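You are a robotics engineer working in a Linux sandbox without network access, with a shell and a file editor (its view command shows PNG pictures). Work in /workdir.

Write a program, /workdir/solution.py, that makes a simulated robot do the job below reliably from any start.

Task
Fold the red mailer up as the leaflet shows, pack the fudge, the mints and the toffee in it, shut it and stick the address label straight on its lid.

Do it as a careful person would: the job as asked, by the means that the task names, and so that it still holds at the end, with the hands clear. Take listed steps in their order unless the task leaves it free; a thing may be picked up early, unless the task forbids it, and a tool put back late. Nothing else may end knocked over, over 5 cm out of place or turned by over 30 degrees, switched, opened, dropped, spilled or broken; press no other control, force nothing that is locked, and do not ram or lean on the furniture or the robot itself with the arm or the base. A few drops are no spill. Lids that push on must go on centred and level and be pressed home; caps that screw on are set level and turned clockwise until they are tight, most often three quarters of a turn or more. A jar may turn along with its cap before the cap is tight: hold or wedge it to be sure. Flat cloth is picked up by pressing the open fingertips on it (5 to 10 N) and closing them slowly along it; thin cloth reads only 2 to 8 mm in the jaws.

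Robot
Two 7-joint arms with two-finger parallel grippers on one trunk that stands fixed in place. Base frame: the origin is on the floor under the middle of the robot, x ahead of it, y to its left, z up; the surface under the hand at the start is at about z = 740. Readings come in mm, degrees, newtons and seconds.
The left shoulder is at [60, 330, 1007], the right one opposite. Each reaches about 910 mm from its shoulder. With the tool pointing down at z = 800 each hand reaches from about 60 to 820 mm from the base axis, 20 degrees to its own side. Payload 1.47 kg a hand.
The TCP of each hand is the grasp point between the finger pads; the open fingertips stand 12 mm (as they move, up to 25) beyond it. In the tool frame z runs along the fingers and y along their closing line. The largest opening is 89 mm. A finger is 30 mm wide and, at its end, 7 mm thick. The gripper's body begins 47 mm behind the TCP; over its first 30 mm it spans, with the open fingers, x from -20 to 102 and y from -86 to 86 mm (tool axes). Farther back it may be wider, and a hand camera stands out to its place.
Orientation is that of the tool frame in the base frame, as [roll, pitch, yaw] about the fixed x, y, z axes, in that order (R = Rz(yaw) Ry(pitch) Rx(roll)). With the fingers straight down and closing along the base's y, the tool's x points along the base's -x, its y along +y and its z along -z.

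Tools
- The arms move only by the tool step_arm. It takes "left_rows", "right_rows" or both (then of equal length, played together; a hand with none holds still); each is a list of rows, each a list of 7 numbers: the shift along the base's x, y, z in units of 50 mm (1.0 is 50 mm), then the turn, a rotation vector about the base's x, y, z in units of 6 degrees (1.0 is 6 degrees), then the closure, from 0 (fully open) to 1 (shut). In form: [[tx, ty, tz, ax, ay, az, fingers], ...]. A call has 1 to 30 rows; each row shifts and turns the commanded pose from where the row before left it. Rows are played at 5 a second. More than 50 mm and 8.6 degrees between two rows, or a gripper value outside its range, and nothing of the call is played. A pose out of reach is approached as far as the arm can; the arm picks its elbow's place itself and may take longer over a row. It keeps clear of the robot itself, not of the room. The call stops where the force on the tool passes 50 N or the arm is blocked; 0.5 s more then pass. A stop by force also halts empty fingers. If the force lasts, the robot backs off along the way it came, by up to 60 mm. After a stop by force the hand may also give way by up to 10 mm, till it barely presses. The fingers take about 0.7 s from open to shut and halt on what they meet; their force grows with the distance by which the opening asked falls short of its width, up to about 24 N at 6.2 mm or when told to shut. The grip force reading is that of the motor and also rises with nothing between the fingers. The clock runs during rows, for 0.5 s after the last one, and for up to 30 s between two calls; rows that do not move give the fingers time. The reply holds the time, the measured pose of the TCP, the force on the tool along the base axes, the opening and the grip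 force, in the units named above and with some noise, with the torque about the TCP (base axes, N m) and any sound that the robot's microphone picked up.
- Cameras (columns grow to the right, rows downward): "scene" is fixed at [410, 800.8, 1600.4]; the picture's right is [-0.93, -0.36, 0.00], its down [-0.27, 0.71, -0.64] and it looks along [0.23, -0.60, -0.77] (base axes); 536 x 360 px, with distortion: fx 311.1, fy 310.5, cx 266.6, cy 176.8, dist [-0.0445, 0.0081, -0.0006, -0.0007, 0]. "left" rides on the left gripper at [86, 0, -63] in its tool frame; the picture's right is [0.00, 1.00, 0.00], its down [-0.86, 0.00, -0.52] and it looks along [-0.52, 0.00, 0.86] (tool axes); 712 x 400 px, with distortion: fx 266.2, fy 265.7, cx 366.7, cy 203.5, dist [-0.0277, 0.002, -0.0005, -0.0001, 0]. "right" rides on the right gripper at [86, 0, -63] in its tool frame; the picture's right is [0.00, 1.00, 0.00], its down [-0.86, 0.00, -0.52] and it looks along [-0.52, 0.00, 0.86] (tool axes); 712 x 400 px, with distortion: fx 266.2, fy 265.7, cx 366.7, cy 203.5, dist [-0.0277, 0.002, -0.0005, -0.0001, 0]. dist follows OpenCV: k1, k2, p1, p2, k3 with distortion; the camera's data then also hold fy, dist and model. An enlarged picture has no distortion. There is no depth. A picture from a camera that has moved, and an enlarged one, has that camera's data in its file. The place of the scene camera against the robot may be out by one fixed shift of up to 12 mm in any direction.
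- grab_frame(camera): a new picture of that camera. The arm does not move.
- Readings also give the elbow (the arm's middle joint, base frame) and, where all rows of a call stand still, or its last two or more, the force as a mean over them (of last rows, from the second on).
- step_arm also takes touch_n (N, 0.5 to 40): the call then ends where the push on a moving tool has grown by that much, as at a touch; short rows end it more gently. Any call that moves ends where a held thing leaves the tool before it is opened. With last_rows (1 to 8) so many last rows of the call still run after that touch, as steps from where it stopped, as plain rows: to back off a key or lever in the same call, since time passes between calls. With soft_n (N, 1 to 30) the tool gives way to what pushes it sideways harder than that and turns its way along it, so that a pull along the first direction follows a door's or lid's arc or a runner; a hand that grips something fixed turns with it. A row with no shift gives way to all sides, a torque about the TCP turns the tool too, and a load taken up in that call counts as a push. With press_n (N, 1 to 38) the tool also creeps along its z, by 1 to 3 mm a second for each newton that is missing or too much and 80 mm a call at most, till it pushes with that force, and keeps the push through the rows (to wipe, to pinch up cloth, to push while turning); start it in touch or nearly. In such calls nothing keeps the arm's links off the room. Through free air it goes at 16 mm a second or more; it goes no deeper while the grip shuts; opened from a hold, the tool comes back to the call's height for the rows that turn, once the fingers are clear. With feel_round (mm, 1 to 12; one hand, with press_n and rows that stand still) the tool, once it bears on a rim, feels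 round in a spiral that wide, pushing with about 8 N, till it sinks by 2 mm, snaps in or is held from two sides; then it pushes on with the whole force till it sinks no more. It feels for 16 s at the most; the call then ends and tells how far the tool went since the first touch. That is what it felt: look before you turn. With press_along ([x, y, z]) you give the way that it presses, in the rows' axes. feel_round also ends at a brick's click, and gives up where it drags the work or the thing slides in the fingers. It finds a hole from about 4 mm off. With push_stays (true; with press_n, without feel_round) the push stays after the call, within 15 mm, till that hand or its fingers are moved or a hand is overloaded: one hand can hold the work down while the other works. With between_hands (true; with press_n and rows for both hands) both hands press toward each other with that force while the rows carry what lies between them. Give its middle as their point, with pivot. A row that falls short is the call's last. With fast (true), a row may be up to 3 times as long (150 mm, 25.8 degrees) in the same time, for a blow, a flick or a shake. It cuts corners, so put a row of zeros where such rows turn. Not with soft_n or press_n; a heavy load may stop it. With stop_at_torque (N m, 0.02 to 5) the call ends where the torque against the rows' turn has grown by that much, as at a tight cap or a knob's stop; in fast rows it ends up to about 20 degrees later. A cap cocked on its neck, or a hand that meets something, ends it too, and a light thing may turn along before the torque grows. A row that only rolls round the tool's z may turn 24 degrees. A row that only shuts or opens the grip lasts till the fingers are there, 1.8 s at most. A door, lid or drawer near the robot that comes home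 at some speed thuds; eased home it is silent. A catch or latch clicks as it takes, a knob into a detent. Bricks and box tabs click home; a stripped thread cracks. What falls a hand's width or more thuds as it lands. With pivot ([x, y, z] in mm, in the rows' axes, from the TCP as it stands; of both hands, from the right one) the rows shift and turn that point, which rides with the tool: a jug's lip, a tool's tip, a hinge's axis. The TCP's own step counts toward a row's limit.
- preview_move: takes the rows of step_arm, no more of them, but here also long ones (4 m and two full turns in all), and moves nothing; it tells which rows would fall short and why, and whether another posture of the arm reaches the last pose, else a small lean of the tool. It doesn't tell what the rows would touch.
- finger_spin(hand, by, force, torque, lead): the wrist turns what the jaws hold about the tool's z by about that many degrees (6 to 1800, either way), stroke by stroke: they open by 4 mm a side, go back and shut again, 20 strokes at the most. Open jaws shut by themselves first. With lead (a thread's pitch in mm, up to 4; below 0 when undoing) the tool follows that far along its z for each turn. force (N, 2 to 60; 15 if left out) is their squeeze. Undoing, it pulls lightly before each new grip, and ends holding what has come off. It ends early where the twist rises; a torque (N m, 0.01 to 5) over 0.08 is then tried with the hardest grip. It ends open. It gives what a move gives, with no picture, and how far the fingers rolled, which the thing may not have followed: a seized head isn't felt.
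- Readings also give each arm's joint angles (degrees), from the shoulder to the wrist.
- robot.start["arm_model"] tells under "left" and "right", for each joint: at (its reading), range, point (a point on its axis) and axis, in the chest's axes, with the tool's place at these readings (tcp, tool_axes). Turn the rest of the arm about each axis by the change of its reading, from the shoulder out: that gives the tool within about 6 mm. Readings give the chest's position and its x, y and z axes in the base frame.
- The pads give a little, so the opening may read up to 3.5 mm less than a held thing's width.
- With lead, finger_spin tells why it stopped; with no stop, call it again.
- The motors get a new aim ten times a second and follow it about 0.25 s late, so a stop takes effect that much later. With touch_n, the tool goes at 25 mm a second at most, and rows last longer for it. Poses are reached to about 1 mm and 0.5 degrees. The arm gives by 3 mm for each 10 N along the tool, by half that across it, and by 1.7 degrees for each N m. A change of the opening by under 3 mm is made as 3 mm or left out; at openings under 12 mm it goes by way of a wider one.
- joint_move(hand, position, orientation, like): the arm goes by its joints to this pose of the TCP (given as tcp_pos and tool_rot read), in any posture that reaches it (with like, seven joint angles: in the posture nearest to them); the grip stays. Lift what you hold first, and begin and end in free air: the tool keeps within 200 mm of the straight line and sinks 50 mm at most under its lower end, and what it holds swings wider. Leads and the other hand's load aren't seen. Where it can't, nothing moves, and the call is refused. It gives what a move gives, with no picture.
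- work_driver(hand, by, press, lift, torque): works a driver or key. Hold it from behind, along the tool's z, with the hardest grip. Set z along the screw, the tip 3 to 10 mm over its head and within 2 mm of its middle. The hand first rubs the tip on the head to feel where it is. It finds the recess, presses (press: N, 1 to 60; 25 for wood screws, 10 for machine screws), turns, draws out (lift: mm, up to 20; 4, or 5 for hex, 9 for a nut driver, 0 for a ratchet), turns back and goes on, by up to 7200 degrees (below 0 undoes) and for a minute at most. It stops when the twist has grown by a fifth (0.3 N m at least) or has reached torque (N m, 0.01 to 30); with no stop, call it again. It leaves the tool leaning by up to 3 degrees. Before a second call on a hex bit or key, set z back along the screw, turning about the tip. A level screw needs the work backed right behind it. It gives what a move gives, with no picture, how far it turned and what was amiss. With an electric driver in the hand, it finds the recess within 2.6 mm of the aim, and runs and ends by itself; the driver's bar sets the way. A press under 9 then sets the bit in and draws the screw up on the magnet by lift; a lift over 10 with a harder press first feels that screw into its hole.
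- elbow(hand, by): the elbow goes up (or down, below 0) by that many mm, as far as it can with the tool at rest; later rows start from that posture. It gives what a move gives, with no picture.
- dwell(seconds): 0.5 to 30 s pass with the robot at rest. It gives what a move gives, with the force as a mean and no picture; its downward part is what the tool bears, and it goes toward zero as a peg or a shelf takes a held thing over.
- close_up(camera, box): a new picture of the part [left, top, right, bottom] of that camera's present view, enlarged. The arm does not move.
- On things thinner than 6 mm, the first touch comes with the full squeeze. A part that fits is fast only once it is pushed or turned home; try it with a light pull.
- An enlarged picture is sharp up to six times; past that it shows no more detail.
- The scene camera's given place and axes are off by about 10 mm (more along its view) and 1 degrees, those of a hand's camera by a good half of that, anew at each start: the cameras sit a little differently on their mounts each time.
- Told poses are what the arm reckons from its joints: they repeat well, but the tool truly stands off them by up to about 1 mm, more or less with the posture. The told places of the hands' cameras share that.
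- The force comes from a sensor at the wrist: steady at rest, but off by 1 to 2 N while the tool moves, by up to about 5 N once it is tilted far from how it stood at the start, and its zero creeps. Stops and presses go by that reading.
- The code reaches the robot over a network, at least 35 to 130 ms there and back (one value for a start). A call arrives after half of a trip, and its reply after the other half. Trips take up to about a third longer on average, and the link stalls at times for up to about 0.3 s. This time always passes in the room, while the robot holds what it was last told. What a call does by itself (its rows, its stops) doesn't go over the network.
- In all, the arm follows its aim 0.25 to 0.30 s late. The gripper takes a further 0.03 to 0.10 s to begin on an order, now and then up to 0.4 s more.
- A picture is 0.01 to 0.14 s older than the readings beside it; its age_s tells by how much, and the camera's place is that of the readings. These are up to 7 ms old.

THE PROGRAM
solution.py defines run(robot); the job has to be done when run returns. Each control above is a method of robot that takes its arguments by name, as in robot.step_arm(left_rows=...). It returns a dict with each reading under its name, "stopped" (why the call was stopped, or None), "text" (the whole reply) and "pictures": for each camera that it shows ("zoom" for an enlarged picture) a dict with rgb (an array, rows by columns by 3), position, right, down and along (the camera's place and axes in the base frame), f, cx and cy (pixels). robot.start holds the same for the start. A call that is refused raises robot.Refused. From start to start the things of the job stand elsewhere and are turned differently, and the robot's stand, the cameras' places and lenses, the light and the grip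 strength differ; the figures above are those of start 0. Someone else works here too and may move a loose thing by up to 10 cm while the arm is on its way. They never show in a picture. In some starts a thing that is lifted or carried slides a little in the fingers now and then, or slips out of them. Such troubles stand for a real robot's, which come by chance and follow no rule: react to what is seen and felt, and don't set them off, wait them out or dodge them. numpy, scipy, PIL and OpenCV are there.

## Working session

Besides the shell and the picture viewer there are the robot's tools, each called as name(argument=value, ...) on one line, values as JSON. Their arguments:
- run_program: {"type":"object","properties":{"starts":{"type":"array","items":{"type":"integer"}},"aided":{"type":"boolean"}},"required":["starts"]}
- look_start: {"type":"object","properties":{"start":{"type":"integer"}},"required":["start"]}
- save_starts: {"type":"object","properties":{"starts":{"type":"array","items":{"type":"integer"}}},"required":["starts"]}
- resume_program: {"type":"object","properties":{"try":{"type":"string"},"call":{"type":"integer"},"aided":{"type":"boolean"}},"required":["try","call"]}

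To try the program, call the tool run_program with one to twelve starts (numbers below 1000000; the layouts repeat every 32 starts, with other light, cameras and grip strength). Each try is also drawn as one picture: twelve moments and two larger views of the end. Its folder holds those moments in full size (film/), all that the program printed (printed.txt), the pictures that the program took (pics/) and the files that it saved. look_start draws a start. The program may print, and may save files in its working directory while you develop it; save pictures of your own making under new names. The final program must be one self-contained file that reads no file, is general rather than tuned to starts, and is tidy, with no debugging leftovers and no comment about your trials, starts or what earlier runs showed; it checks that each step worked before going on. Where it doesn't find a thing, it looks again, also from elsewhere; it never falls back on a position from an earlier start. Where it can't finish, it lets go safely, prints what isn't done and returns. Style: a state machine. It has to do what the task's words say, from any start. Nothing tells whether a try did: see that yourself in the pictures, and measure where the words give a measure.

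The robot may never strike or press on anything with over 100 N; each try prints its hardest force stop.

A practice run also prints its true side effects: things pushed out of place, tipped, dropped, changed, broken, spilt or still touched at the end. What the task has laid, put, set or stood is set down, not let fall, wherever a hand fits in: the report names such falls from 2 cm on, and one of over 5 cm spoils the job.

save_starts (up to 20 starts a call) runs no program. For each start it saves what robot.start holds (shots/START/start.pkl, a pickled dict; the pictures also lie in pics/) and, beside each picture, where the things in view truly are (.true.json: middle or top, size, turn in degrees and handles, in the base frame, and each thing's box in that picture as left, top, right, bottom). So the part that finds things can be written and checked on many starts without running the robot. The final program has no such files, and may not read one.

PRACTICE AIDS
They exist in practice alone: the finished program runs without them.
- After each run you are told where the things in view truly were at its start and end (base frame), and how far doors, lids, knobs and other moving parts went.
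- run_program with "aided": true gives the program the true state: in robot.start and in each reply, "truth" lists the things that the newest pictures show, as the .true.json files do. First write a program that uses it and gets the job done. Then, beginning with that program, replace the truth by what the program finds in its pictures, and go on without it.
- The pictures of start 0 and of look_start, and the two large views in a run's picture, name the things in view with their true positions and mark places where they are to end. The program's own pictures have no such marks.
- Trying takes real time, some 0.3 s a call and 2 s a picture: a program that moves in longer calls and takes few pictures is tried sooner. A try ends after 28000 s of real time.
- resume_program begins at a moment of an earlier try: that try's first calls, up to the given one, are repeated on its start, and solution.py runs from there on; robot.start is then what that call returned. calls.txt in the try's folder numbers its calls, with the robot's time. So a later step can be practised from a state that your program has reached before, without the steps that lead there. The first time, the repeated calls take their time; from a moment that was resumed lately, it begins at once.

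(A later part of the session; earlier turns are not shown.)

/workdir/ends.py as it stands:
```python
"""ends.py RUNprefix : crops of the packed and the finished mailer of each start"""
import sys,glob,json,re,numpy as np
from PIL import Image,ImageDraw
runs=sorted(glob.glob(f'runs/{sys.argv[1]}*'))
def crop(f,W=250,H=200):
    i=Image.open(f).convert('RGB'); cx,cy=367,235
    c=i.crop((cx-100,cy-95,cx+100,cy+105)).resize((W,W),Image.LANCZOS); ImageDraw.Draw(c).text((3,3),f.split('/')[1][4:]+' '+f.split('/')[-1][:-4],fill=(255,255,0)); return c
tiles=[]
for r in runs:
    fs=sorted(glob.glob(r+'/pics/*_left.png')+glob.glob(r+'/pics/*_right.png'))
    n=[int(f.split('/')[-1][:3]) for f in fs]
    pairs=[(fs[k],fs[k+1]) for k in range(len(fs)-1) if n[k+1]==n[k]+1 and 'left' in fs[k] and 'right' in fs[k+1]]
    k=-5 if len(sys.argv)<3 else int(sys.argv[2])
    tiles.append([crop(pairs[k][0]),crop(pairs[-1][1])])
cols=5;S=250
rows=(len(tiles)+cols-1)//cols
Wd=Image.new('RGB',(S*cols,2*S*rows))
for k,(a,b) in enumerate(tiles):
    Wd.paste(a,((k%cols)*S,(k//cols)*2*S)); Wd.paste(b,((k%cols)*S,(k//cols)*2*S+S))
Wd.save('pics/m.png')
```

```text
truly, parts that move: red mailer right wall top turns from 90 (shut) to 0 (open) degrees: 0 at the start, 0 to 98 on the way, 89.2 at the end; red mailer right inner wall turns from 90 (shut) to 0 (open) degrees: 0 at the start, 0 to 109.1 on the way, 90.1 at the end; red mailer right outer wall turns from 90 (shut) to 0 (open) degrees: -0 at the start, -0 to 90.4 on the way, 89.5 at the end; red mailer right front ear turns from 90 (shut) to 0 (open) degrees: -0 at the start, -72.6 to 170.9 on the way, 89.5 at the end; red mailer right back ear turns from 90 (shut) to 0 (open) degrees: 0 at the start, -42.9 to 168.3 on the way, 89.5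 at the end; red mailer left inner wall turns from 90 (shut) to 0 (open) degrees: 0 at the start, 0 to 109.5 on the way, 90.5 at the end; red mailer left wall top turns from 90 (shut) to 0 (open) degrees: 0 at the start, -0.6 to 95.5 on the way, 88.8 at the end; red mailer left front ear turns from 90 (shut) to 0 (open) degrees: -0 at the start, -72.6 to 172 on the way, 89.5 at the end
pack: the fingers haven't got the fudge
pack: a pose is out of reach
pack: a pose is out of reach
pack: a pose is out of reach
pack: a pose is out of reach
pack: a pose is out of reach
pack: a pose is out of reach
pack: a pose is out of reach
The mailer is packed, shut and labelled.

start 229: the program ran to its end; ended at 866 s after 370 calls; force stops 0; side effects: none; picture: runs/083_start229/film.png
truly, at the start (base frame, mm): red mailer middle [547.0, -63.0, 741.0], turned -86.0 degrees; fudge middle [487.0, 246.0, 749.0], turned 78.0 degrees; red mailer inside top [551.0, -63.0, 743.0], turned -86.0 degrees; mints middle [707.0, 182.0, 749.0], turned 173.0 degrees; toffee middle [523.0, -378.0, 749.0], turned -128.0 degrees; address label middle [690.0, -278.0, 810.0], turned -83.0 degrees; red mailer right front ear middle [470.0, -195.0, 741.0], turned to -0.0 degrees (shut 90.0, open 0.0); red mailer left front ear middle [452.0, 56.0, 741.0], turned to -0.0 degrees (shut 90.0, open 0.0); red mailer left inner wall middle [534.0, 133.0, 741.0], turned to 0.0 degrees (shut 90.0, open 0.0); red mailer left wall top middle [536.0, 101.0, 741.0], turned to 0.0 degrees (shut 90.0, open 0.0); red mailer right wall top middle [559.0, -228.0, 741.0], turned to 0.0 degrees (shut 90.0, open 0.0); red mailer left outer wall middle [538.0, 69.0, 741.0], turned to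 -0.0 degrees (shut 90.0, open 0.0); red mailer right outer wall middle [557.0, -196.0, 741.0], turned to -0.0 degrees (shut 90.0, open 0.0); red mailer right inner wall middle [561.0, -260.0, 741.0], turned to 0.0 degrees (shut 90.0, open 0.0); red mailer front wall middle [460.0, -69.0, 741.0], turned to 0.0 degrees (shut 90.0, open 0.0); red mailer left back ear middle [625.0, 68.0, 741.0], turned to 0.0 degrees (shut 90.0, open 0.0)
truly, at the end (base frame, mm): red mailer middle [459.0, 9.0, 741.0], turned -90.0 degrees; address label middle [458.0, -16.0, 800.0], turned -90.0 degrees; red mailer left wall top middle [458.0, 109.0, 800.0], turned to 88.2 degrees (shut 90.0, open 0.0); red mailer right wall top middle [459.0, -92.0, 800.0], turned to 89.2 degrees (shut 90.0, open 0.0); red mailer left outer wall middle [458.0, 112.0, 771.0], turned to 89.5 degrees (shut 90.0, open 0.0); red mailer left lid wing middle [458.0, 100.0, 776.0], turned to 90.3 degrees (shut 90.0, open 0.0); red mailer left inner wall middle [458.0, 105.0, 771.0], turned to 91.1 degrees (shut 90.0, open 0.0); red mailer right outer wall middle [459.0, -95.0, 771.0], turned to 89.5 degrees (shut 90.0, open 0.0); red mailer right lid wing middle [460.0, -83.0, 776.0], turned to 89.9 degrees (shut 90.0, open 0.0); red mailer right inner wall middle [459.0, -88.0, 771.0], turned to 90.1 degrees (shut 90.0, open 0.0); red mailer lid middle [459.0, 9.0, 797.0], turned to 91.5 degrees (shut 90.0, open 0.0); red mailer front wall middle [399.0, 8.0, 770.0], turned to 89.3 degrees (shut 90.0, open 0.0); red mailer tuck flap middle [402.0, 8.0, 769.0], turned to 88.0 degrees (shut 90.0, open 0.0); red mailer back wall middle [517.0, 9.0, 771.0], turned to 90.8 degrees (shut 90.0, open 0.0); label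 stand middle [699.0, -277.0, 775.0], turned -83.0 degrees
truly, parts that move: red mailer right front ear turns from 90 (shut) to 0 (open) degrees: -0 at the start, -74.1 to 172 on the way, 89.5 at the end; red mailer left front ear turns from 90 (shut) to 0 (open) degrees: -0 at the start, -74.1 to 172 on the way, 89.5 at the end; red mailer left inner wall turns from 90 (shut) to 0 (open) degrees: 0 at the start, 0 to 110.4 on the way, 91.1 at the end; red mailer left wall top turns from 90 (shut) to 0 (open) degrees: 0 at the start, -0.5 to 92.4 on the way, 88.2 at the end; red mailer right wall top turns from 90 (shut) to 0 (open) degrees: 0 at the start, 0 to 94.9 on the way, 89.2 at the end; red mailer left outer wall turns from 90 (shut) to 0 (open) degrees: -0 at the start, -0.2 to 90.4 on the way, 89.5 at the end; red mailer right outer wall turns from 90 (shut) to 0 (open) degrees: -0 at the start, -0 to 90.4 on the way, 89.5 at the end; red mailer right inner wall turns from 90 (shut) to 0 (open) degrees: 0 at the start, 0 to 109.6 on the way, 90.1 at the end
The mailer is packed, shut and labelled.

start 231: the program ran to its end; ended at 906 s after 403 calls; force stops 1, the hardest at 50 N; side effects: none; picture: runs/083_start231/film.png
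truly, at the start (base frame, mm): red mailer middle [635.0, -140.0, 741.0], turned 26.0 degrees; fudge middle [434.0, 257.0, 749.0], turned 39.0 degrees; red mailer inside top [633.0, -137.0, 743.0], turned 26.0 degrees; mints middle [633.0, 243.0, 749.0], turned 46.0 degrees; toffee middle [441.0, -362.0, 749.0], turned -107.0 degrees; address label middle [586.0, -366.0, 810.0], turned -121.0 degrees; red mailer left front ear middle [559.0, -273.0, 741.0], turned to -0.0 degrees (shut 90.0, open 0.0); red mailer left inner wall middle [458.0, -226.0, 741.0], turned to 0.0 degrees (shut 90.0, open 0.0); label stand middle [593.0, -371.0, 775.0], turned -121.0 degrees; red mailer left wall top middle [486.0, -212.0, 741.0], turned to 0.0 degrees (shut 90.0, open 0.0); red mailer left outer wall middle [515.0, -198.0, 741.0], turned to -0.0 degrees (shut 90.0, open 0.0); red mailer left back ear middle [483.0, -117.0, 741.0], turned to 0.0 degrees (shut 90.0, open 0.0); red mailer front wall middle [673.0, -219.0, 741.0], turned to 0.0 degrees (shut 90.0, open 0.0); red mailer tuck flap middle [523.0, 91.0, 741.0], turned to -0.0 degrees (shut 90.0, open 0.0); red mailer left lid wing middle [456.0, -32.0, 741.0], turned to 0.0 degrees (shut 90.0, open 0.0); red mailer back wall middle [596.0, -61.0, 741.0], turned to -0.0 degrees (shut 90.0, open 0.0)
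truly, at the end (base frame, mm): address label middle [381.0, -21.0, 799.0], turned -89.0 degrees; red mailer left wall top middle [381.0, 101.0, 800.0], turned to 88.7 degrees (shut 90.0, open 0.0); red mailer right wall top middle [386.0, -99.0, 799.0], turned to 91.6 degrees (shut 90.0, open 0.0); red mailer left outer wall middle [381.0, 105.0, 771.0], turned to 89.5 degrees (shut 90.0, open 0.0); red mailer right outer wall middle [386.0, -102.0, 771.0], turned to 89.5 degrees (shut 90.0, open 0.0); red mailer left lid wing middle [381.0, 93.0, 776.0], turned to 90.2 degrees (shut 90.0, open 0.0); red mailer left inner wall middle [381.0, 97.0, 771.0], turned to 90.6 degrees (shut 90.0, open 0.0); red mailer right lid wing middle [386.0, -91.0, 776.0], turned to 90.9 degrees (shut 90.0, open 0.0); red mailer right inner wall middle [386.0, -95.0, 771.0], turned to 87.7 degrees (shut 90.0, open 0.0); label stand middle [593.0, -371.0, 775.0], turned -121.0 degrees; red mailer lid middle [384.0, 1.0, 797.0], turned to 91.5 degrees (shut 90.0, open 0.0); red mailer back wall middle [442.0, 3.0, 771.0], turned to 90.8 degrees (shut 90.0, open 0.0); red mailer front wall middle [324.0, -1.0, 770.0], turned to 89.4 degrees (shut 90.0, open 0.0)
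truly, parts that move: red mailer left front ear turns from 90 (shut) to 0 (open) degrees: -0 at the start, -75.6 to 172 on the way, 89.5 at the end; red mailer left inner wall turns from 90 (shut) to 0 (open) degrees: 0 at the start, 0 to 108.1 on the way, 90.6 at the end; red mailer left wall top turns from 90 (shut) to 0 (open) degrees: 0 at the start, -0.5 to 92.2 on the way, 88.7 at the end; red mailer left outer wall turns from 90 (shut) to 0 (open) degrees: -0 at the start, -0.1 to 90.5 on the way, 89.5 at the end; red mailer left back ear turns from 90 (shut) to 0 (open) degrees: 0 at the start, -51.3 to 171 on the way, 89.5 at the end; red mailer front wall turns from 90 (shut) to 0 (open) degrees: 0 at the start, -4.4 to 160.5 on the way, 89.4 at the end; red mailer tuck flap turns from 90 (shut) to 0 (open) degrees: -0 at the start, -1.1 to 99.5 on the way, 88 at the end; red mailer left lid wing turns from 90 (shut) to 0 (open) degrees: 0 at the start, 0 to 172 on the way, 90.2 at the end
place_blank: an arm was stopped: stopped in row 30 (right hand): the force on the tool passed its limit at 50 N (the readings are from after the stop); the commanded pose is now the measured one
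The mailer is packed, shut and labelled.

start 235: the program ran to its end; ended at 880 s after 409 calls; force stops 0; side effects: none; picture: runs/083_start235/film.png
truly, at the start (base frame, mm): red mailer middle [562.0, -24.0, 741.0], turned -91.0 degrees; fudge middle [510.0, 251.0, 749.0], turned -123.0 degrees; red mailer inside top [566.0, -24.0, 743.0], turned -91.0 degrees; mints middle [743.0, 232.0, 749.0], turned -164.0 degrees; toffee middle [435.0, -295.0, 749.0], turned 50.0 degrees; address label middle [550.0, -373.0, 810.0], turned -75.0 degrees; red mailer right inner wall middle [560.0, -220.0, 741.0], turned to 0.0 degrees (shut 90.0, open 0.0); red mailer right front ear middle [474.0, -149.0, 741.0], turned to -0.0 degrees (shut 90.0, open 0.0); red mailer right wall top middle [560.0, -189.0, 741.0], turned to 0.0 degrees (shut 90.0, open 0.0); red mailer right outer wall middle [561.0, -156.0, 741.0], turned to -0.0 degrees (shut 90.0, open 0.0); label stand middle [559.0, -370.0, 775.0], turned -75.0 degrees; red mailer left front ear middle [476.0, 103.0, 741.0], turned to -0.0 degrees (shut 90.0, open 0.0); red mailer left inner wall middle [564.0, 173.0, 741.0], turned to 0.0 degrees (shut 90.0, open 0.0); red mailer right back ear middle [647.0, -151.0, 741.0], turned to 0.0 degrees (shut 90.0, open 0.0); red mailer left wall top middle [563.0, 141.0, 741.0], turned to 0.0 degrees (shut 90.0, open 0.0); red mailer left outer wall middle [563.0, 109.0, 741.0], turned to -0.0 degrees (shut 90.0, open 0.0)
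truly, at the end (base frame, mm): address label middle [475.0, 45.0, 799.0], turned -92.0 degrees; red mailer left wall top middle [477.0, 168.0, 800.0], turned to 89.8 degrees (shut 90.0, open 0.0); red mailer left lid wing middle [477.0, 160.0, 776.0], turned to 89.9 degrees (shut 90.0, open 0.0); red mailer left outer wall middle [477.0, 172.0, 771.0], turned to 89.5 degrees (shut 90.0, open 0.0); red mailer left inner wall middle [477.0, 164.0, 771.0], turned to 89.4 degrees (shut 90.0, open 0.0); red mailer lid middle [475.0, 68.0, 797.0], turned to 91.5 degrees (shut 90.0, open 0.0); label stand middle [559.0, -370.0, 775.0], turned -75.0 degrees; red mailer front wall middle [415.0, 70.0, 770.0], turned to 89.4 degrees (shut 90.0, open 0.0); red mailer tuck flap middle [418.0, 70.0, 769.0], turned to 88.1 degrees (shut 90.0, open 0.0); red mailer right wall top middle [471.0, -32.0, 800.0], turned to 89.8 degrees (shut 90.0, open 0.0); red mailer back wall middle [532.0, 66.0, 771.0], turned to 90.8 degrees (shut 90.0, open 0.0); red mailer right outer wall middle [471.0, -35.0, 771.0], turned to 89.5 degrees (shut 90.0, open 0.0); red mailer right lid wing middle [471.0, -24.0, 776.0], turned to 90.1 degrees (shut 90.0, open 0.0); red mailer right inner wall middle [471.0, -28.0, 771.0], turned to 89.5 degrees (shut 90.0, open 0.0)
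truly, parts that move: red mailer right inner wall turns from 90 (shut) to 0 (open) degrees: 0 at the start, 0 to 110.6 on the way, 89.5 at the end; red mailer right front ear turns from 90 (shut) to 0 (open) degrees: -0 at the start, -74.8 to 172 on the way, 89.5 at the end; red mailer right wall top turns from 90 (shut) to 0 (open) degrees: 0 at the start, 0 to 97.7 on the way, 89.8 at the end; red mailer right outer wall turns from 90 (shut) to 0 (open) degrees: -0 at the start, -0 to 90.4 on the way, 89.5 at the end; red mailer left front ear turns from 90 (shut) to 0 (open) degrees: -0 at the start, -74.8 to 172 on the way, 89.5 at the end; red mailer left inner wall turns from 90 (shut) to 0 (open) degrees: 0 at the start, 0 to 109.9 on the way, 89.4 at the end; red mailer right back ear turns from 90 (shut) to 0 (open) degrees: 0 at the start, -74.3 to 170.6 on the way, 89.5 at the end; red mailer left wall top turns from 90 (shut) to 0 (open) degrees: 0 at the start, -0.5 to 96.1 on the way, 89.8 at the end
The mailer is packed, shut and labelled.

start 238: the program ran to its end; ended at 986 s after 438 calls; force stops 0; side effects: none; picture: runs/083_start238/film.png
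truly, at the start (base frame, mm): red mailer middle [530.0, -134.0, 741.0], turned 145.0 degrees; fudge middle [424.0, 160.0, 749.0], turned 177.0 degrees; red mailer inside top [528.0, -137.0, 743.0], turned 145.0 degrees; mints middle [663.0, 190.0, 749.0], turned 36.0 degrees; toffee middle [507.0, -533.0, 749.0], turned 74.0 degrees; address label middle [678.0, -417.0, 810.0], turned -128.0 degrees; red mailer lid middle [430.0, -276.0, 741.0], turned to -0.0 degrees (shut 90.0, open 0.0); red mailer right inner wall middle [370.0, -20.0, 741.0], turned to 0.0 degrees (shut 90.0, open 0.0); red mailer right wall top middle [396.0, -39.0, 741.0], turned to 0.0 degrees (shut 90.0, open 0.0); red mailer right front ear middle [478.0, 10.0, 741.0], turned to -0.0 degrees (shut 90.0, open 0.0); red mailer tuck flap middle [382.0, -344.0, 741.0], turned to -0.0 degrees (shut 90.0, open 0.0); red mailer right outer wall middle [422.0, -57.0, 741.0], turned to -0.0 degrees (shut 90.0, open 0.0); red mailer back wall middle [480.0, -206.0, 741.0], turned to -0.0 degrees (shut 90.0, open 0.0); red mailer left lid wing middle [522.0, -343.0, 741.0], turned to 0.0 degrees (shut 90.0, open 0.0); red mailer right lid wing middle [337.0, -212.0, 741.0], turned to 0.0 degrees (shut 90.0, open 0.0); red mailer left back ear middle [583.0, -277.0, 741.0], turned to 0.0 degrees (shut 90.0, open 0.0)
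truly, at the end (base frame, mm): address label middle [411.0, -25.0, 799.0], turned -87.0 degrees; red mailer right wall top middle [416.0, -103.0, 800.0], turned to 89.3 degrees (shut 90.0, open 0.0); red mailer left wall top middle [404.0, 97.0, 800.0], turned to 88.3 degrees (shut 90.0, open 0.0); red mailer right outer wall middle [416.0, -106.0, 771.0], turned to 89.5 degrees (shut 90.0, open 0.0); red mailer right lid wing middle [416.0, -95.0, 776.0], turned to 89.8 degrees (shut 90.0, open 0.0); red mailer left outer wall middle [404.0, 100.0, 771.0], turned to 89.5 degrees (shut 90.0, open 0.0); red mailer right inner wall middle [416.0, -99.0, 771.0], turned to 90.0 degrees (shut 90.0, open 0.0); red mailer left lid wing middle [405.0, 89.0, 776.0], turned to 89.6 degrees (shut 90.0, open 0.0); red mailer left inner wall middle [404.0, 93.0, 771.0], turned to 91.0 degrees (shut 90.0, open 0.0); red mailer lid middle [411.0, -3.0, 797.0], turned to 91.5 degrees (shut 90.0, open 0.0); red mailer front wall middle [351.0, -6.0, 770.0], turned to 89.3 degrees (shut 90.0, open 0.0); red mailer tuck flap middle [354.0, -6.0, 769.0], turned to 88.0 degrees (shut 90.0, open 0.0); red mailer back wall middle [468.0, 1.0, 771.0], turned to 90.8 degrees (shut 90.0, open 0.0); label stand middle [685.0, -423.0, 775.0], turned -128.0 degrees
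truly, parts that move: red mailer lid turns from 90 (shut) to 0 (open) degrees: -0 at the start, -0.2 to 91.5 on the way, 91.5 at the end; red mailer right inner wall turns from 90 (shut) to 0 (open) degrees: 0 at the start, 0 to 110.2 on the way, 90 at the end; red mailer right wall top turns from 90 (shut) to 0 (open) degrees: 0 at the start, -0.5 to 96.5 on the way, 89.3 at the end; red mailer right front ear turns from 90 (shut) to 0 (open) degrees: -0 at the start, -76 to 172 on the way, 89.5 at the end; red mailer tuck flap turns from 90 (shut) to 0 (open) degrees: -0 at the start, -1.2 to 99.5 on the way, 88 at the end; red mailer right outer wall turns from 90 (shut) to 0 (open) degrees: -0 at the start, -0 to 90.5 on the way, 89.5 at the end; red mailer back wall turns from 90 (shut) to 0 (open) degrees: -0 at the start, -0.7 to 153.3 on the way, 90.8 at the end; red mailer left lid wing turns from 90 (shut) to 0 (open) degrees: 0 at the start, 0 to 172 on the way, 89.6 at the end
pack: the fingers don't get round the toffee
pack: the mints slipped out
The mailer is packed, shut and labelled.

start 241: the program ran to its end; ended at 862 s after 371 calls; force stops 0; side effects: none; picture: runs/083_start241/film.png
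truly, at the start (base frame, mm): red mailer middle [414.0, 116.0, 741.0], turned -118.0 degrees; fudge middle [415.0, 533.0, 749.0], turned -53.0 degrees; red mailer inside top [418.0, 114.0, 743.0], turned -118.0 degrees; mints middle [584.0, 361.0, 749.0], turned -72.0 degrees; toffee middle [428.0, -277.0, 749.0], turned -135.0 degrees; address label middle [550.0, -248.0, 810.0], turned -80.0 degrees; red mailer right back ear middle [432.0, -36.0, 741.0], turned to 0.0 degrees (shut 90.0, open 0.0); red mailer right lid wing middle [517.0, -67.0, 741.0], turned to 0.0 degrees (shut 90.0, open 0.0); label stand middle [559.0, -247.0, 775.0], turned -80.0 degrees; red mailer left inner wall middle [506.0, 289.0, 741.0], turned to 0.0 degrees (shut 90.0, open 0.0); red mailer right inner wall middle [322.0, -58.0, 741.0], turned to 0.0 degrees (shut 90.0, open 0.0); red mailer right wall top middle [337.0, -30.0, 741.0], turned to 0.0 degrees (shut 90.0, open 0.0); red mailer right outer wall middle [352.0, -2.0, 741.0], turned to -0.0 degrees (shut 90.0, open 0.0); red mailer left wall top middle [491.0, 261.0, 741.0], turned to 0.0 degrees (shut 90.0, open 0.0); red mailer left front ear middle [396.0, 267.0, 741.0], turned to -0.0 degrees (shut 90.0, open 0.0); red mailer left outer wall middle [476.0, 233.0, 741.0], turned to -0.0 degrees (shut 90.0, open 0.0)
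truly, at the end (base frame, mm): address label middle [425.0, 71.0, 799.0], turned -93.0 degrees; red mailer left wall top middle [427.0, 191.0, 800.0], turned to 90.1 degrees (shut 90.0, open 0.0); red mailer left lid wing middle [427.0, 183.0, 776.0], turned to 89.9 degrees (shut 90.0, open 0.0); red mailer left outer wall middle [428.0, 195.0, 771.0], turned to 89.5 degrees (shut 90.0, open 0.0); red mailer left inner wall middle [427.0, 187.0, 771.0], turned to 89.2 degrees (shut 90.0, open 0.0); red mailer lid middle [423.0, 91.0, 797.0], turned to 91.5 degrees (shut 90.0, open 0.0); label stand middle [559.0, -247.0, 775.0], turned -80.0 degrees; red mailer front wall middle [363.0, 94.0, 770.0], turned to 89.4 degrees (shut 90.0, open 0.0); red mailer back wall middle [481.0, 88.0, 771.0], turned to 90.8 degrees (shut 90.0, open 0.0); red mailer right wall top middle [418.0, -9.0, 800.0], turned to 89.9 degrees (shut 90.0, open 0.0); red mailer right outer wall middle [417.0, -12.0, 771.0], turned to 89.5 degrees (shut 90.0, open 0.0); red mailer right lid wing middle [418.0, -1.0, 776.0], turned to 90.1 degrees (shut 90.0, open 0.0); red mailer right inner wall middle [418.0, -5.0, 771.0], turned to 89.4 degrees (shut 90.0, open 0.0)
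truly, parts that move: red mailer right back ear turns from 90 (shut) to 0 (open) degrees: 0 at the start, -40.3 to 166.3 on the way, 89.5 at the end; red mailer right lid wing turns from 90 (shut) to 0 (open) degrees: 0 at the start, 0 to 172 on the way, 90.1 at the end; red mailer left inner wall turns from 90 (shut) to 0 (open) degrees: 0 at the start, 0 to 109.8 on the way, 89.2 at the end; red mailer right inner wall turns from 90 (shut) to 0 (open) degrees: 0 at the start, 0 to 109.8 on the way, 89.4 at the end; red mailer right wall top turns from 90 (shut) to 0 (open) degrees: 0 at the start, -0.5 to 97.8 on the way, 89.9 at the end; red mailer right outer wall turns from 90 (shut) to 0 (open) degrees: -0 at the start, -0.1 to 90.5 on the way, 89.5 at the end; red mailer left wall top turns from 90 (shut) to 0 (open) degrees: 0 at the start, 0 to 97.2 on the way, 90.1 at the end; red mailer left front ear turns from 90 (shut) to 0 (open) degrees: -0 at the start, -76.6 to 172 on the way, 89.5 at the end
The mailer is packed, shut and labelled.

start 244: the program ran to its end; ended at 895 s after 398 calls; force stops 0; side effects: none; picture: runs/083_start244/film.png
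truly, at the start (base frame, mm): red mailer middle [592.0, -49.0, 741.0], turned -114.0 degrees; fudge middle [477.0, 154.0, 749.0], turned 92.0 degrees; red mailer inside top [596.0, -50.0, 743.0], turned -114.0 degrees; mints middle [619.0, 255.0, 749.0], turned -172.0 degrees; toffee middle [567.0, -518.0, 749.0], turned 153.0 degrees; address label middle [779.0, -431.0, 810.0], turned -106.0 degrees; red mailer left front ear middle [565.0, 102.0, 741.0], turned to -0.0 degrees (shut 90.0, open 0.0); red mailer front wall middle [512.0, -13.0, 741.0], turned to 0.0 degrees (shut 90.0, open 0.0); red mailer left outer wall middle [647.0, 72.0, 741.0], turned to -0.0 degrees (shut 90.0, open 0.0); red mailer left wall top middle [660.0, 102.0, 741.0], turned to 0.0 degrees (shut 90.0, open 0.0); red mailer right inner wall middle [512.0, -228.0, 741.0], turned to 0.0 degrees (shut 90.0, open 0.0); red mailer left inner wall middle [673.0, 131.0, 741.0], turned to 0.0 degrees (shut 90.0, open 0.0); red mailer right wall top middle [525.0, -199.0, 741.0], turned to 0.0 degrees (shut 90.0, open 0.0); red mailer right front ear middle [462.0, -128.0, 741.0], turned to -0.0 degrees (shut 90.0, open 0.0); red mailer right outer wall middle [538.0, -170.0, 741.0], turned to -0.0 degrees (shut 90.0, open 0.0); red mailer right back ear middle [620.0, -199.0, 741.0], turned to 0.0 degrees (shut 90.0, open 0.0)
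truly, at the end (base frame, mm): address label middle [507.0, -25.0, 799.0], turned -89.0 degrees; red mailer right wall top middle [505.0, -106.0, 800.0], turned to 89.4 degrees (shut 90.0, open 0.0); red mailer left wall top middle [502.0, 94.0, 800.0], turned to 88.3 degrees (shut 90.0, open 0.0); red mailer right outer wall middle [505.0, -110.0, 771.0], turned to 89.5 degrees (shut 90.0, open 0.0); red mailer right lid wing middle [505.0, -98.0, 776.0], turned to 90.0 degrees (shut 90.0, open 0.0); red mailer right inner wall middle [505.0, -103.0, 771.0], turned to 89.9 degrees (shut 90.0, open 0.0); red mailer left outer wall middle [502.0, 97.0, 771.0], turned to 89.5 degrees (shut 90.0, open 0.0); red mailer left lid wing middle [503.0, 86.0, 776.0], turned to 90.0 degrees (shut 90.0, open 0.0); red mailer left inner wall middle [502.0, 90.0, 771.0], turned to 91.0 degrees (shut 90.0, open 0.0); red mailer lid middle [504.0, -6.0, 797.0], turned to 91.5 degrees (shut 90.0, open 0.0); red mailer front wall middle [444.0, -7.0, 770.0], turned to 89.4 degrees (shut 90.0, open 0.0); red mailer tuck flap middle [447.0, -7.0, 769.0], turned to 88.0 degrees (shut 90.0, open 0.0); red mailer back wall middle [562.0, -5.0, 771.0], turned to 90.8 degrees (shut 90.0, open 0.0)
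truly, parts that move: red mailer left front ear turns from 90 (shut) to 0 (open) degrees: -0 at the start, -73.9 to 172 on the way, 89.5 at the end; red mailer front wall turns from 90 (shut) to 0 (open) degrees: 0 at the start, -4.5 to 160.1 on the way, 89.4 at the end; red mailer left outer wall turns from 90 (shut) to 0 (open) degrees: -0 at the start, -0.2 to 90.5 on the way, 89.5 at the end; red mailer left wall top turns from 90 (shut) to 0 (open) degrees: 0 at the start, -0.5 to 89.4 on the way, 88.3 at the end; red mailer right inner wall turns from 90 (shut) to 0 (open) degrees: 0 at the start, 0 to 110.4 on the way, 89.9 at the end; red mailer left inner wall turns from 90 (shut) to 0 (open) degrees: 0 at the start, 0 to 106.4 on the way, 91 at the end; red mailer right wall top turns from 90 (shut) to 0 (open) degrees: 0 at the start, 0 to 94.8 on the way, 89.4 at the end; red mailer right front ear turns from 90 (shut) to 0 (open) degrees: -0 at the start, -73.9 to 172 on the way, 89.5 at the end
pack: the fingers haven't got the mints
The mailer is packed, shut and labelled.

start 248: the program ran to its end; ended at 875 s after 387 calls; force stops 0; side effects: none; picture: runs/083_start248/film.png
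truly, at the start (base frame, mm): red mailer middle [588.0, 4.0, 741.0], turned -87.0 degrees; fudge middle [600.0, 343.0, 749.0], turned 98.0 degrees; red mailer inside top [592.0, 4.0, 743.0], turned -87.0 degrees; mints middle [815.0, 242.0, 749.0], turned 176.0 degrees; toffee middle [566.0, -326.0, 749.0], turned 50.0 degrees; address label middle [692.0, -392.0, 810.0], turned -90.0 degrees; red mailer right front ear middle [508.0, -127.0, 741.0], turned to -0.0 degrees (shut 90.0, open 0.0); red mailer left front ear middle [495.0, 125.0, 741.0], turned to -0.0 degrees (shut 90.0, open 0.0); red mailer right inner wall middle [599.0, -193.0, 741.0], turned to 0.0 degrees (shut 90.0, open 0.0); red mailer right wall top middle [597.0, -161.0, 741.0], turned to 0.0 degrees (shut 90.0, open 0.0); red mailer right outer wall middle [595.0, -129.0, 741.0], turned to -0.0 degrees (shut 90.0, open 0.0); red mailer front wall middle [501.0, -1.0, 741.0], turned to 0.0 degrees (shut 90.0, open 0.0); red mailer left outer wall middle [581.0, 136.0, 741.0], turned to -0.0 degrees (shut 90.0, open 0.0); red mailer left wall top middle [580.0, 168.0, 741.0], turned to 0.0 degrees (shut 90.0, open 0.0); red mailer left inner wall middle [578.0, 200.0, 741.0], turned to 0.0 degrees (shut 90.0, open 0.0); red mailer right back ear middle [682.0, -118.0, 741.0], turned to 0.0 degrees (shut 90.0, open 0.0)
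truly, at the end (base frame, mm): address label middle [560.0, -16.0, 799.0], turned -85.0 degrees; red mailer left wall top middle [549.0, 108.0, 800.0], turned to 88.4 degrees (shut 90.0, open 0.0); red mailer right wall top middle [566.0, -92.0, 800.0], turned to 82.0 degrees (shut 90.0, open 0.0); red mailer left outer wall middle [549.0, 111.0, 771.0], turned to 89.5 degrees (shut 90.0, open 0.0); red mailer left lid wing middle [550.0, 100.0, 776.0], turned to 89.7 degrees (shut 90.0, open 0.0); red mailer left inner wall middle [550.0, 104.0, 771.0], turned to 90.9 degrees (shut 90.0, open 0.0); red mailer right outer wall middle [566.0, -95.0, 771.0], turned to 89.6 degrees (shut 90.0, open 0.0); red mailer right lid wing middle [566.0, -84.0, 776.0], turned to 89.1 degrees (shut 90.0, open 0.0); red mailer right inner wall middle [566.0, -88.0, 772.0], turned to 97.2 degrees (shut 90.0, open 0.0); red mailer lid middle [558.0, 8.0, 797.0], turned to 91.5 degrees (shut 90.0, open 0.0); red mailer front wall middle [499.0, 3.0, 770.0], turned to 89.4 degrees (shut 90.0, open 0.0); label stand middle [701.0, -392.0, 775.0], turned -90.0 degrees
truly, parts that move: red mailer right front ear turns from 90 (shut) to 0 (open) degrees: -0 at the start, -70.2 to 172 on the way, 89.5 at the end; red mailer left front ear turns from 90 (shut) to 0 (open) degrees: -0 at the start, -70.2 to 172 on the way, 89.5 at the end; red mailer right inner wall turns from 90 (shut) to 0 (open) degrees: 0 at the start, 0 to 110 on the way, 97.2 at the end; red mailer right wall top turns from 90 (shut) to 0 (open) degrees: 0 at the start, 0 to 96.1 on the way, 82 at the end; red mailer right outer wall turns from 90 (shut) to 0 (open) degrees: -0 at the start, -0 to 90.4 on the way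, 89.6 at the end; red mailer front wall turns from 90 (shut) to 0 (open) degrees: 0 at the start, -3.7 to 159 on the way, 89.4 at the end; red mailer left outer wall turns from 90 (shut) to 0 (open) degrees: -0 at the start, -0.3 to 90.4 on the way, 89.5 at the end; red mailer left wall top turns from 90 (shut) to 0 (open) degrees: 0 at the start, -0.5 to 95.3 on the way, 88.4 at the end
The mailer is packed, shut and labelled.

start 251: the program ran to its end; ended at 797 s after 350 calls; force stops 0; side effects: none; picture: runs/083_start251/film.png
truly, at the start (base frame, mm): red mailer middle [445.0, 1.0, 741.0], turned -77.0 degrees; fudge middle [385.0, 447.0, 749.0], turned -145.0 degrees; red mailer inside top [449.0, 2.0, 743.0], turned -77.0 degrees; mints middle [565.0, 292.0, 749.0], turned -162.0 degrees; toffee middle [434.0, -274.0, 749.0], turned -71.0 degrees; address label middle [606.0, -236.0, 810.0], turned -128.0 degrees; red mailer right outer wall middle [475.0, -128.0, 741.0], turned to -0.0 degrees (shut 90.0, open 0.0); red mailer right wall top middle [482.0, -159.0, 741.0], turned to 0.0 degrees (shut 90.0, open 0.0); red mailer right front ear middle [389.0, -141.0, 741.0], turned to -0.0 degrees (shut 90.0, open 0.0); red mailer right inner wall middle [490.0, -190.0, 741.0], turned to 0.0 degrees (shut 90.0, open 0.0); red mailer right back ear middle [558.0, -102.0, 741.0], turned to 0.0 degrees (shut 90.0, open 0.0); red mailer front wall middle [359.0, -19.0, 741.0], turned to 0.0 degrees (shut 90.0, open 0.0); label stand middle [613.0, -242.0, 775.0], turned -128.0 degrees; red mailer left inner wall middle [400.0, 193.0, 741.0], turned to 0.0 degrees (shut 90.0, open 0.0); red mailer left wall top middle [407.0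, 162.0, 741.0], turned to 0.0 degrees (shut 90.0, open 0.0); red mailer back wall middle [531.0, 21.0, 741.0], turned to -0.0 degrees (shut 90.0, open 0.0)
truly, at the end (base frame, mm): address label middle [343.0, -24.0, 799.0], turned -91.0 degrees; red mailer right wall top middle [340.0, -102.0, 799.0], turned to 91.3 degrees (shut 90.0, open 0.0); red mailer left wall top middle [343.0, 98.0, 800.0], turned to 89.8 degrees (shut 90.0, open 0.0); red mailer right outer wall middle [340.0, -106.0, 771.0], turned to 89.5 degrees (shut 90.0, open 0.0); red mailer right lid wing middle [341.0, -94.0, 776.0], turned to 90.2 degrees (shut 90.0, open 0.0); red mailer left outer wall middle [343.0, 101.0, 771.0], turned to 89.5 degrees (shut 90.0, open 0.0); red mailer right inner wall middle [340.0, -99.0, 771.0], turned to 88.0 degrees (shut 90.0, open 0.0); red mailer left lid wing middle [344.0, 90.0, 776.0], turned to 90.2 degrees (shut 90.0, open 0.0); red mailer left inner wall middle [343.0, 94.0, 771.0], turned to 89.5 degrees (shut 90.0, open 0.0); label stand middle [613.0, -242.0, 775.0], turned -128.0 degrees; red mailer lid middle [343.0, -2.0, 797.0], turned to 91.5 degrees (shut 90.0, open 0.0); red mailer back wall middle [400.0, -3.0, 771.0], turned to 90.8 degrees (shut 90.0, open 0.0); red mailer front wall middle [282.0, -1.0, 770.0], turned to 89.4 degrees (shut 90.0, open 0.0)
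truly, parts that move: red mailer right outer wall turns from 90 (shut) to 0 (open) degrees: -0 at the start, -0 to 90.5 on the way, 89.5 at the end; red mailer right wall top turns from 90 (shut) to 0 (open) degrees: 0 at the start, 0 to 94.7 on the way, 91.3 at the end; red mailer right front ear turns from 90 (shut) to 0 (open) degrees: -0 at the start, -76.1 to 172 on the way, 89.5 at the end; red mailer right inner wall turns from 90 (shut) to 0 (open) degrees: 0 at the start, 0 to 100.4 on the way, 88 at the end; red mailer right back ear turns from 90 (shut) to 0 (open) degrees: 0 at the start, -41 to 168.4 on the way, 89.5 at the end; red mailer front wall turns from 90 (shut) to 0 (open) degrees: 0 at the start, -5.3 to 160.6 on the way, 89.4 at the end; red mailer left inner wall turns from 90 (shut) to 0 (open) degrees: 0 at the start, 0 to 105.4 on the way, 89.5 at the end; red mailer left wall top turns from 90 (shut) to 0 (open) degrees: 0 at the start, -0.5 to 90.1 on the way, 89.8 at the end
The mailer is packed, shut and labelled.

start 254: the program ran to its end; ended at 819 s after 370 calls; force stops 0; side effects: none; picture: runs/083_start254/film.png
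truly, at the start (base frame, mm): red mailer middle [443.0, 14.0, 741.0], turned -112.0 degrees; fudge middle [417.0, 311.0, 749.0], turned 126.0 degrees; red mailer inside top [447.0, 13.0, 743.0], turned -112.0 degrees; mints middle [601.0, 295.0, 749.0], turned -102.0 degrees; toffee middle [401.0, -391.0, 749.0], turned 91.0 degrees; address label middle [557.0, -362.0, 810.0], turned -92.0 degrees; red mailer right inner wall middle [370.0, -168.0, 741.0], turned to 0.0 degrees (shut 90.0, open 0.0); red mailer right wall top middle [382.0, -139.0, 741.0], turned to 0.0 degrees (shut 90.0, open 0.0); red mailer right back ear middle [477.0, -135.0, 741.0], turned to 0.0 degrees (shut 90.0, open 0.0); red mailer right outer wall middle [394.0, -109.0, 741.0], turned to -0.0 degrees (shut 90.0, open 0.0); red mailer left front ear middle [410.0, 164.0, 741.0], turned to -0.0 degrees (shut 90.0, open 0.0); red mailer left outer wall middle [492.0, 137.0, 741.0], turned to -0.0 degrees (shut 90.0, open 0.0); red mailer left wall top middle [504.0, 167.0, 741.0], turned to 0.0 degrees (shut 90.0, open 0.0); red mailer left inner wall middle [516.0, 197.0, 741.0], turned to 0.0 degrees (shut 90.0, open 0.0); red mailer right lid wing middle [564.0, -156.0, 741.0], turned to 0.0 degrees (shut 90.0, open 0.0); red mailer right front ear middle [316.0, -70.0, 741.0], turned to -0.0 degrees (shut 90.0, open 0.0)
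truly, at the end (base frame, mm): address label middle [411.0, -24.0, 799.0], turned -90.0 degrees; red mailer right wall top middle [408.0, -100.0, 800.0], turned to 88.8 degrees (shut 90.0, open 0.0); red mailer left wall top middle [409.0, 100.0, 800.0], turned to 89.5 degrees (shut 90.0, open 0.0); red mailer right outer wall middle [408.0, -104.0, 771.0], turned to 89.5 degrees (shut 90.0, open 0.0); red mailer left outer wall middle [409.0, 103.0, 771.0], turned to 89.5 degrees (shut 90.0, open 0.0); red mailer right lid wing middle [409.0, -92.0, 776.0], turned to 89.9 degrees (shut 90.0, open 0.0); red mailer left lid wing middle [410.0, 92.0, 776.0], turned to 89.7 degrees (shut 90.0, open 0.0); red mailer right inner wall middle [408.0, -97.0, 771.0], turned to 90.5 degrees (shut 90.0, open 0.0); red mailer left inner wall middle [409.0, 96.0, 771.0], turned to 89.8 degrees (shut 90.0, open 0.0); label stand middle [566.0, -362.0, 775.0], turned -92.0 degrees; red mailer lid middle [410.0, 0.0, 797.0], turned to 91.5 degrees (shut 90.0, open 0.0); red mailer front wall middle [350.0, 0.0, 770.0], turned to 89.4 degrees (shut 90.0, open 0.0); red mailer back wall middle [467.0, 0.0, 771.0], turned to 90.8 degrees (shut 90.0, open 0.0)
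truly, parts that move: red mailer right inner wall turns from 90 (shut) to 0 (open) degrees: 0 at the start, 0 to 110.2 on the way, 90.5 at the end; red mailer right wall top turns from 90 (shut) to 0 (open) degrees: 0 at the start, 0 to 95.7 on the way, 88.8 at the end; red mailer right back ear turns from 90 (shut) to 0 (open) degrees: 0 at the start, -36.6 to 167 on the way, 89.5 at the end; red mailer right outer wall turns from 90 (shut) to 0 (open) degrees: -0 at the start, -0 to 90.4 on the way, 89.5 at the end; red mailer left front ear turns from 90 (shut) to 0 (open) degrees: -0 at the start, -76.7 to 172 on the way, 89.5 at the end; red mailer left outer wall turns from 90 (shut) to 0 (open) degrees: -0 at the start, -0.2 to 90.5 on the way, 89.5 at the end; red mailer left wall top turns from 90 (shut) to 0 (open) degrees: 0 at the start, -0.5 to 90 on the way, 89.5 at the end; red mailer left inner wall turns from 90 (shut) to 0 (open) degrees: 0 at the start, 0 to 106.2 on the way, 89.8 at the end
The mailer is packed, shut and labelled.
```

```bash
cd /workdir && python3 ends.py 083; head -5 runs/083_start231/calls.txt; grep -n "limit" runs/083_start231/calls.txt | head
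```

```text
1 2.0 s step_arm
2 2.1 s grab_frame
3 2.2 s grab_frame
4 5.9 s step_arm
5 6.0 s grab_frame
```

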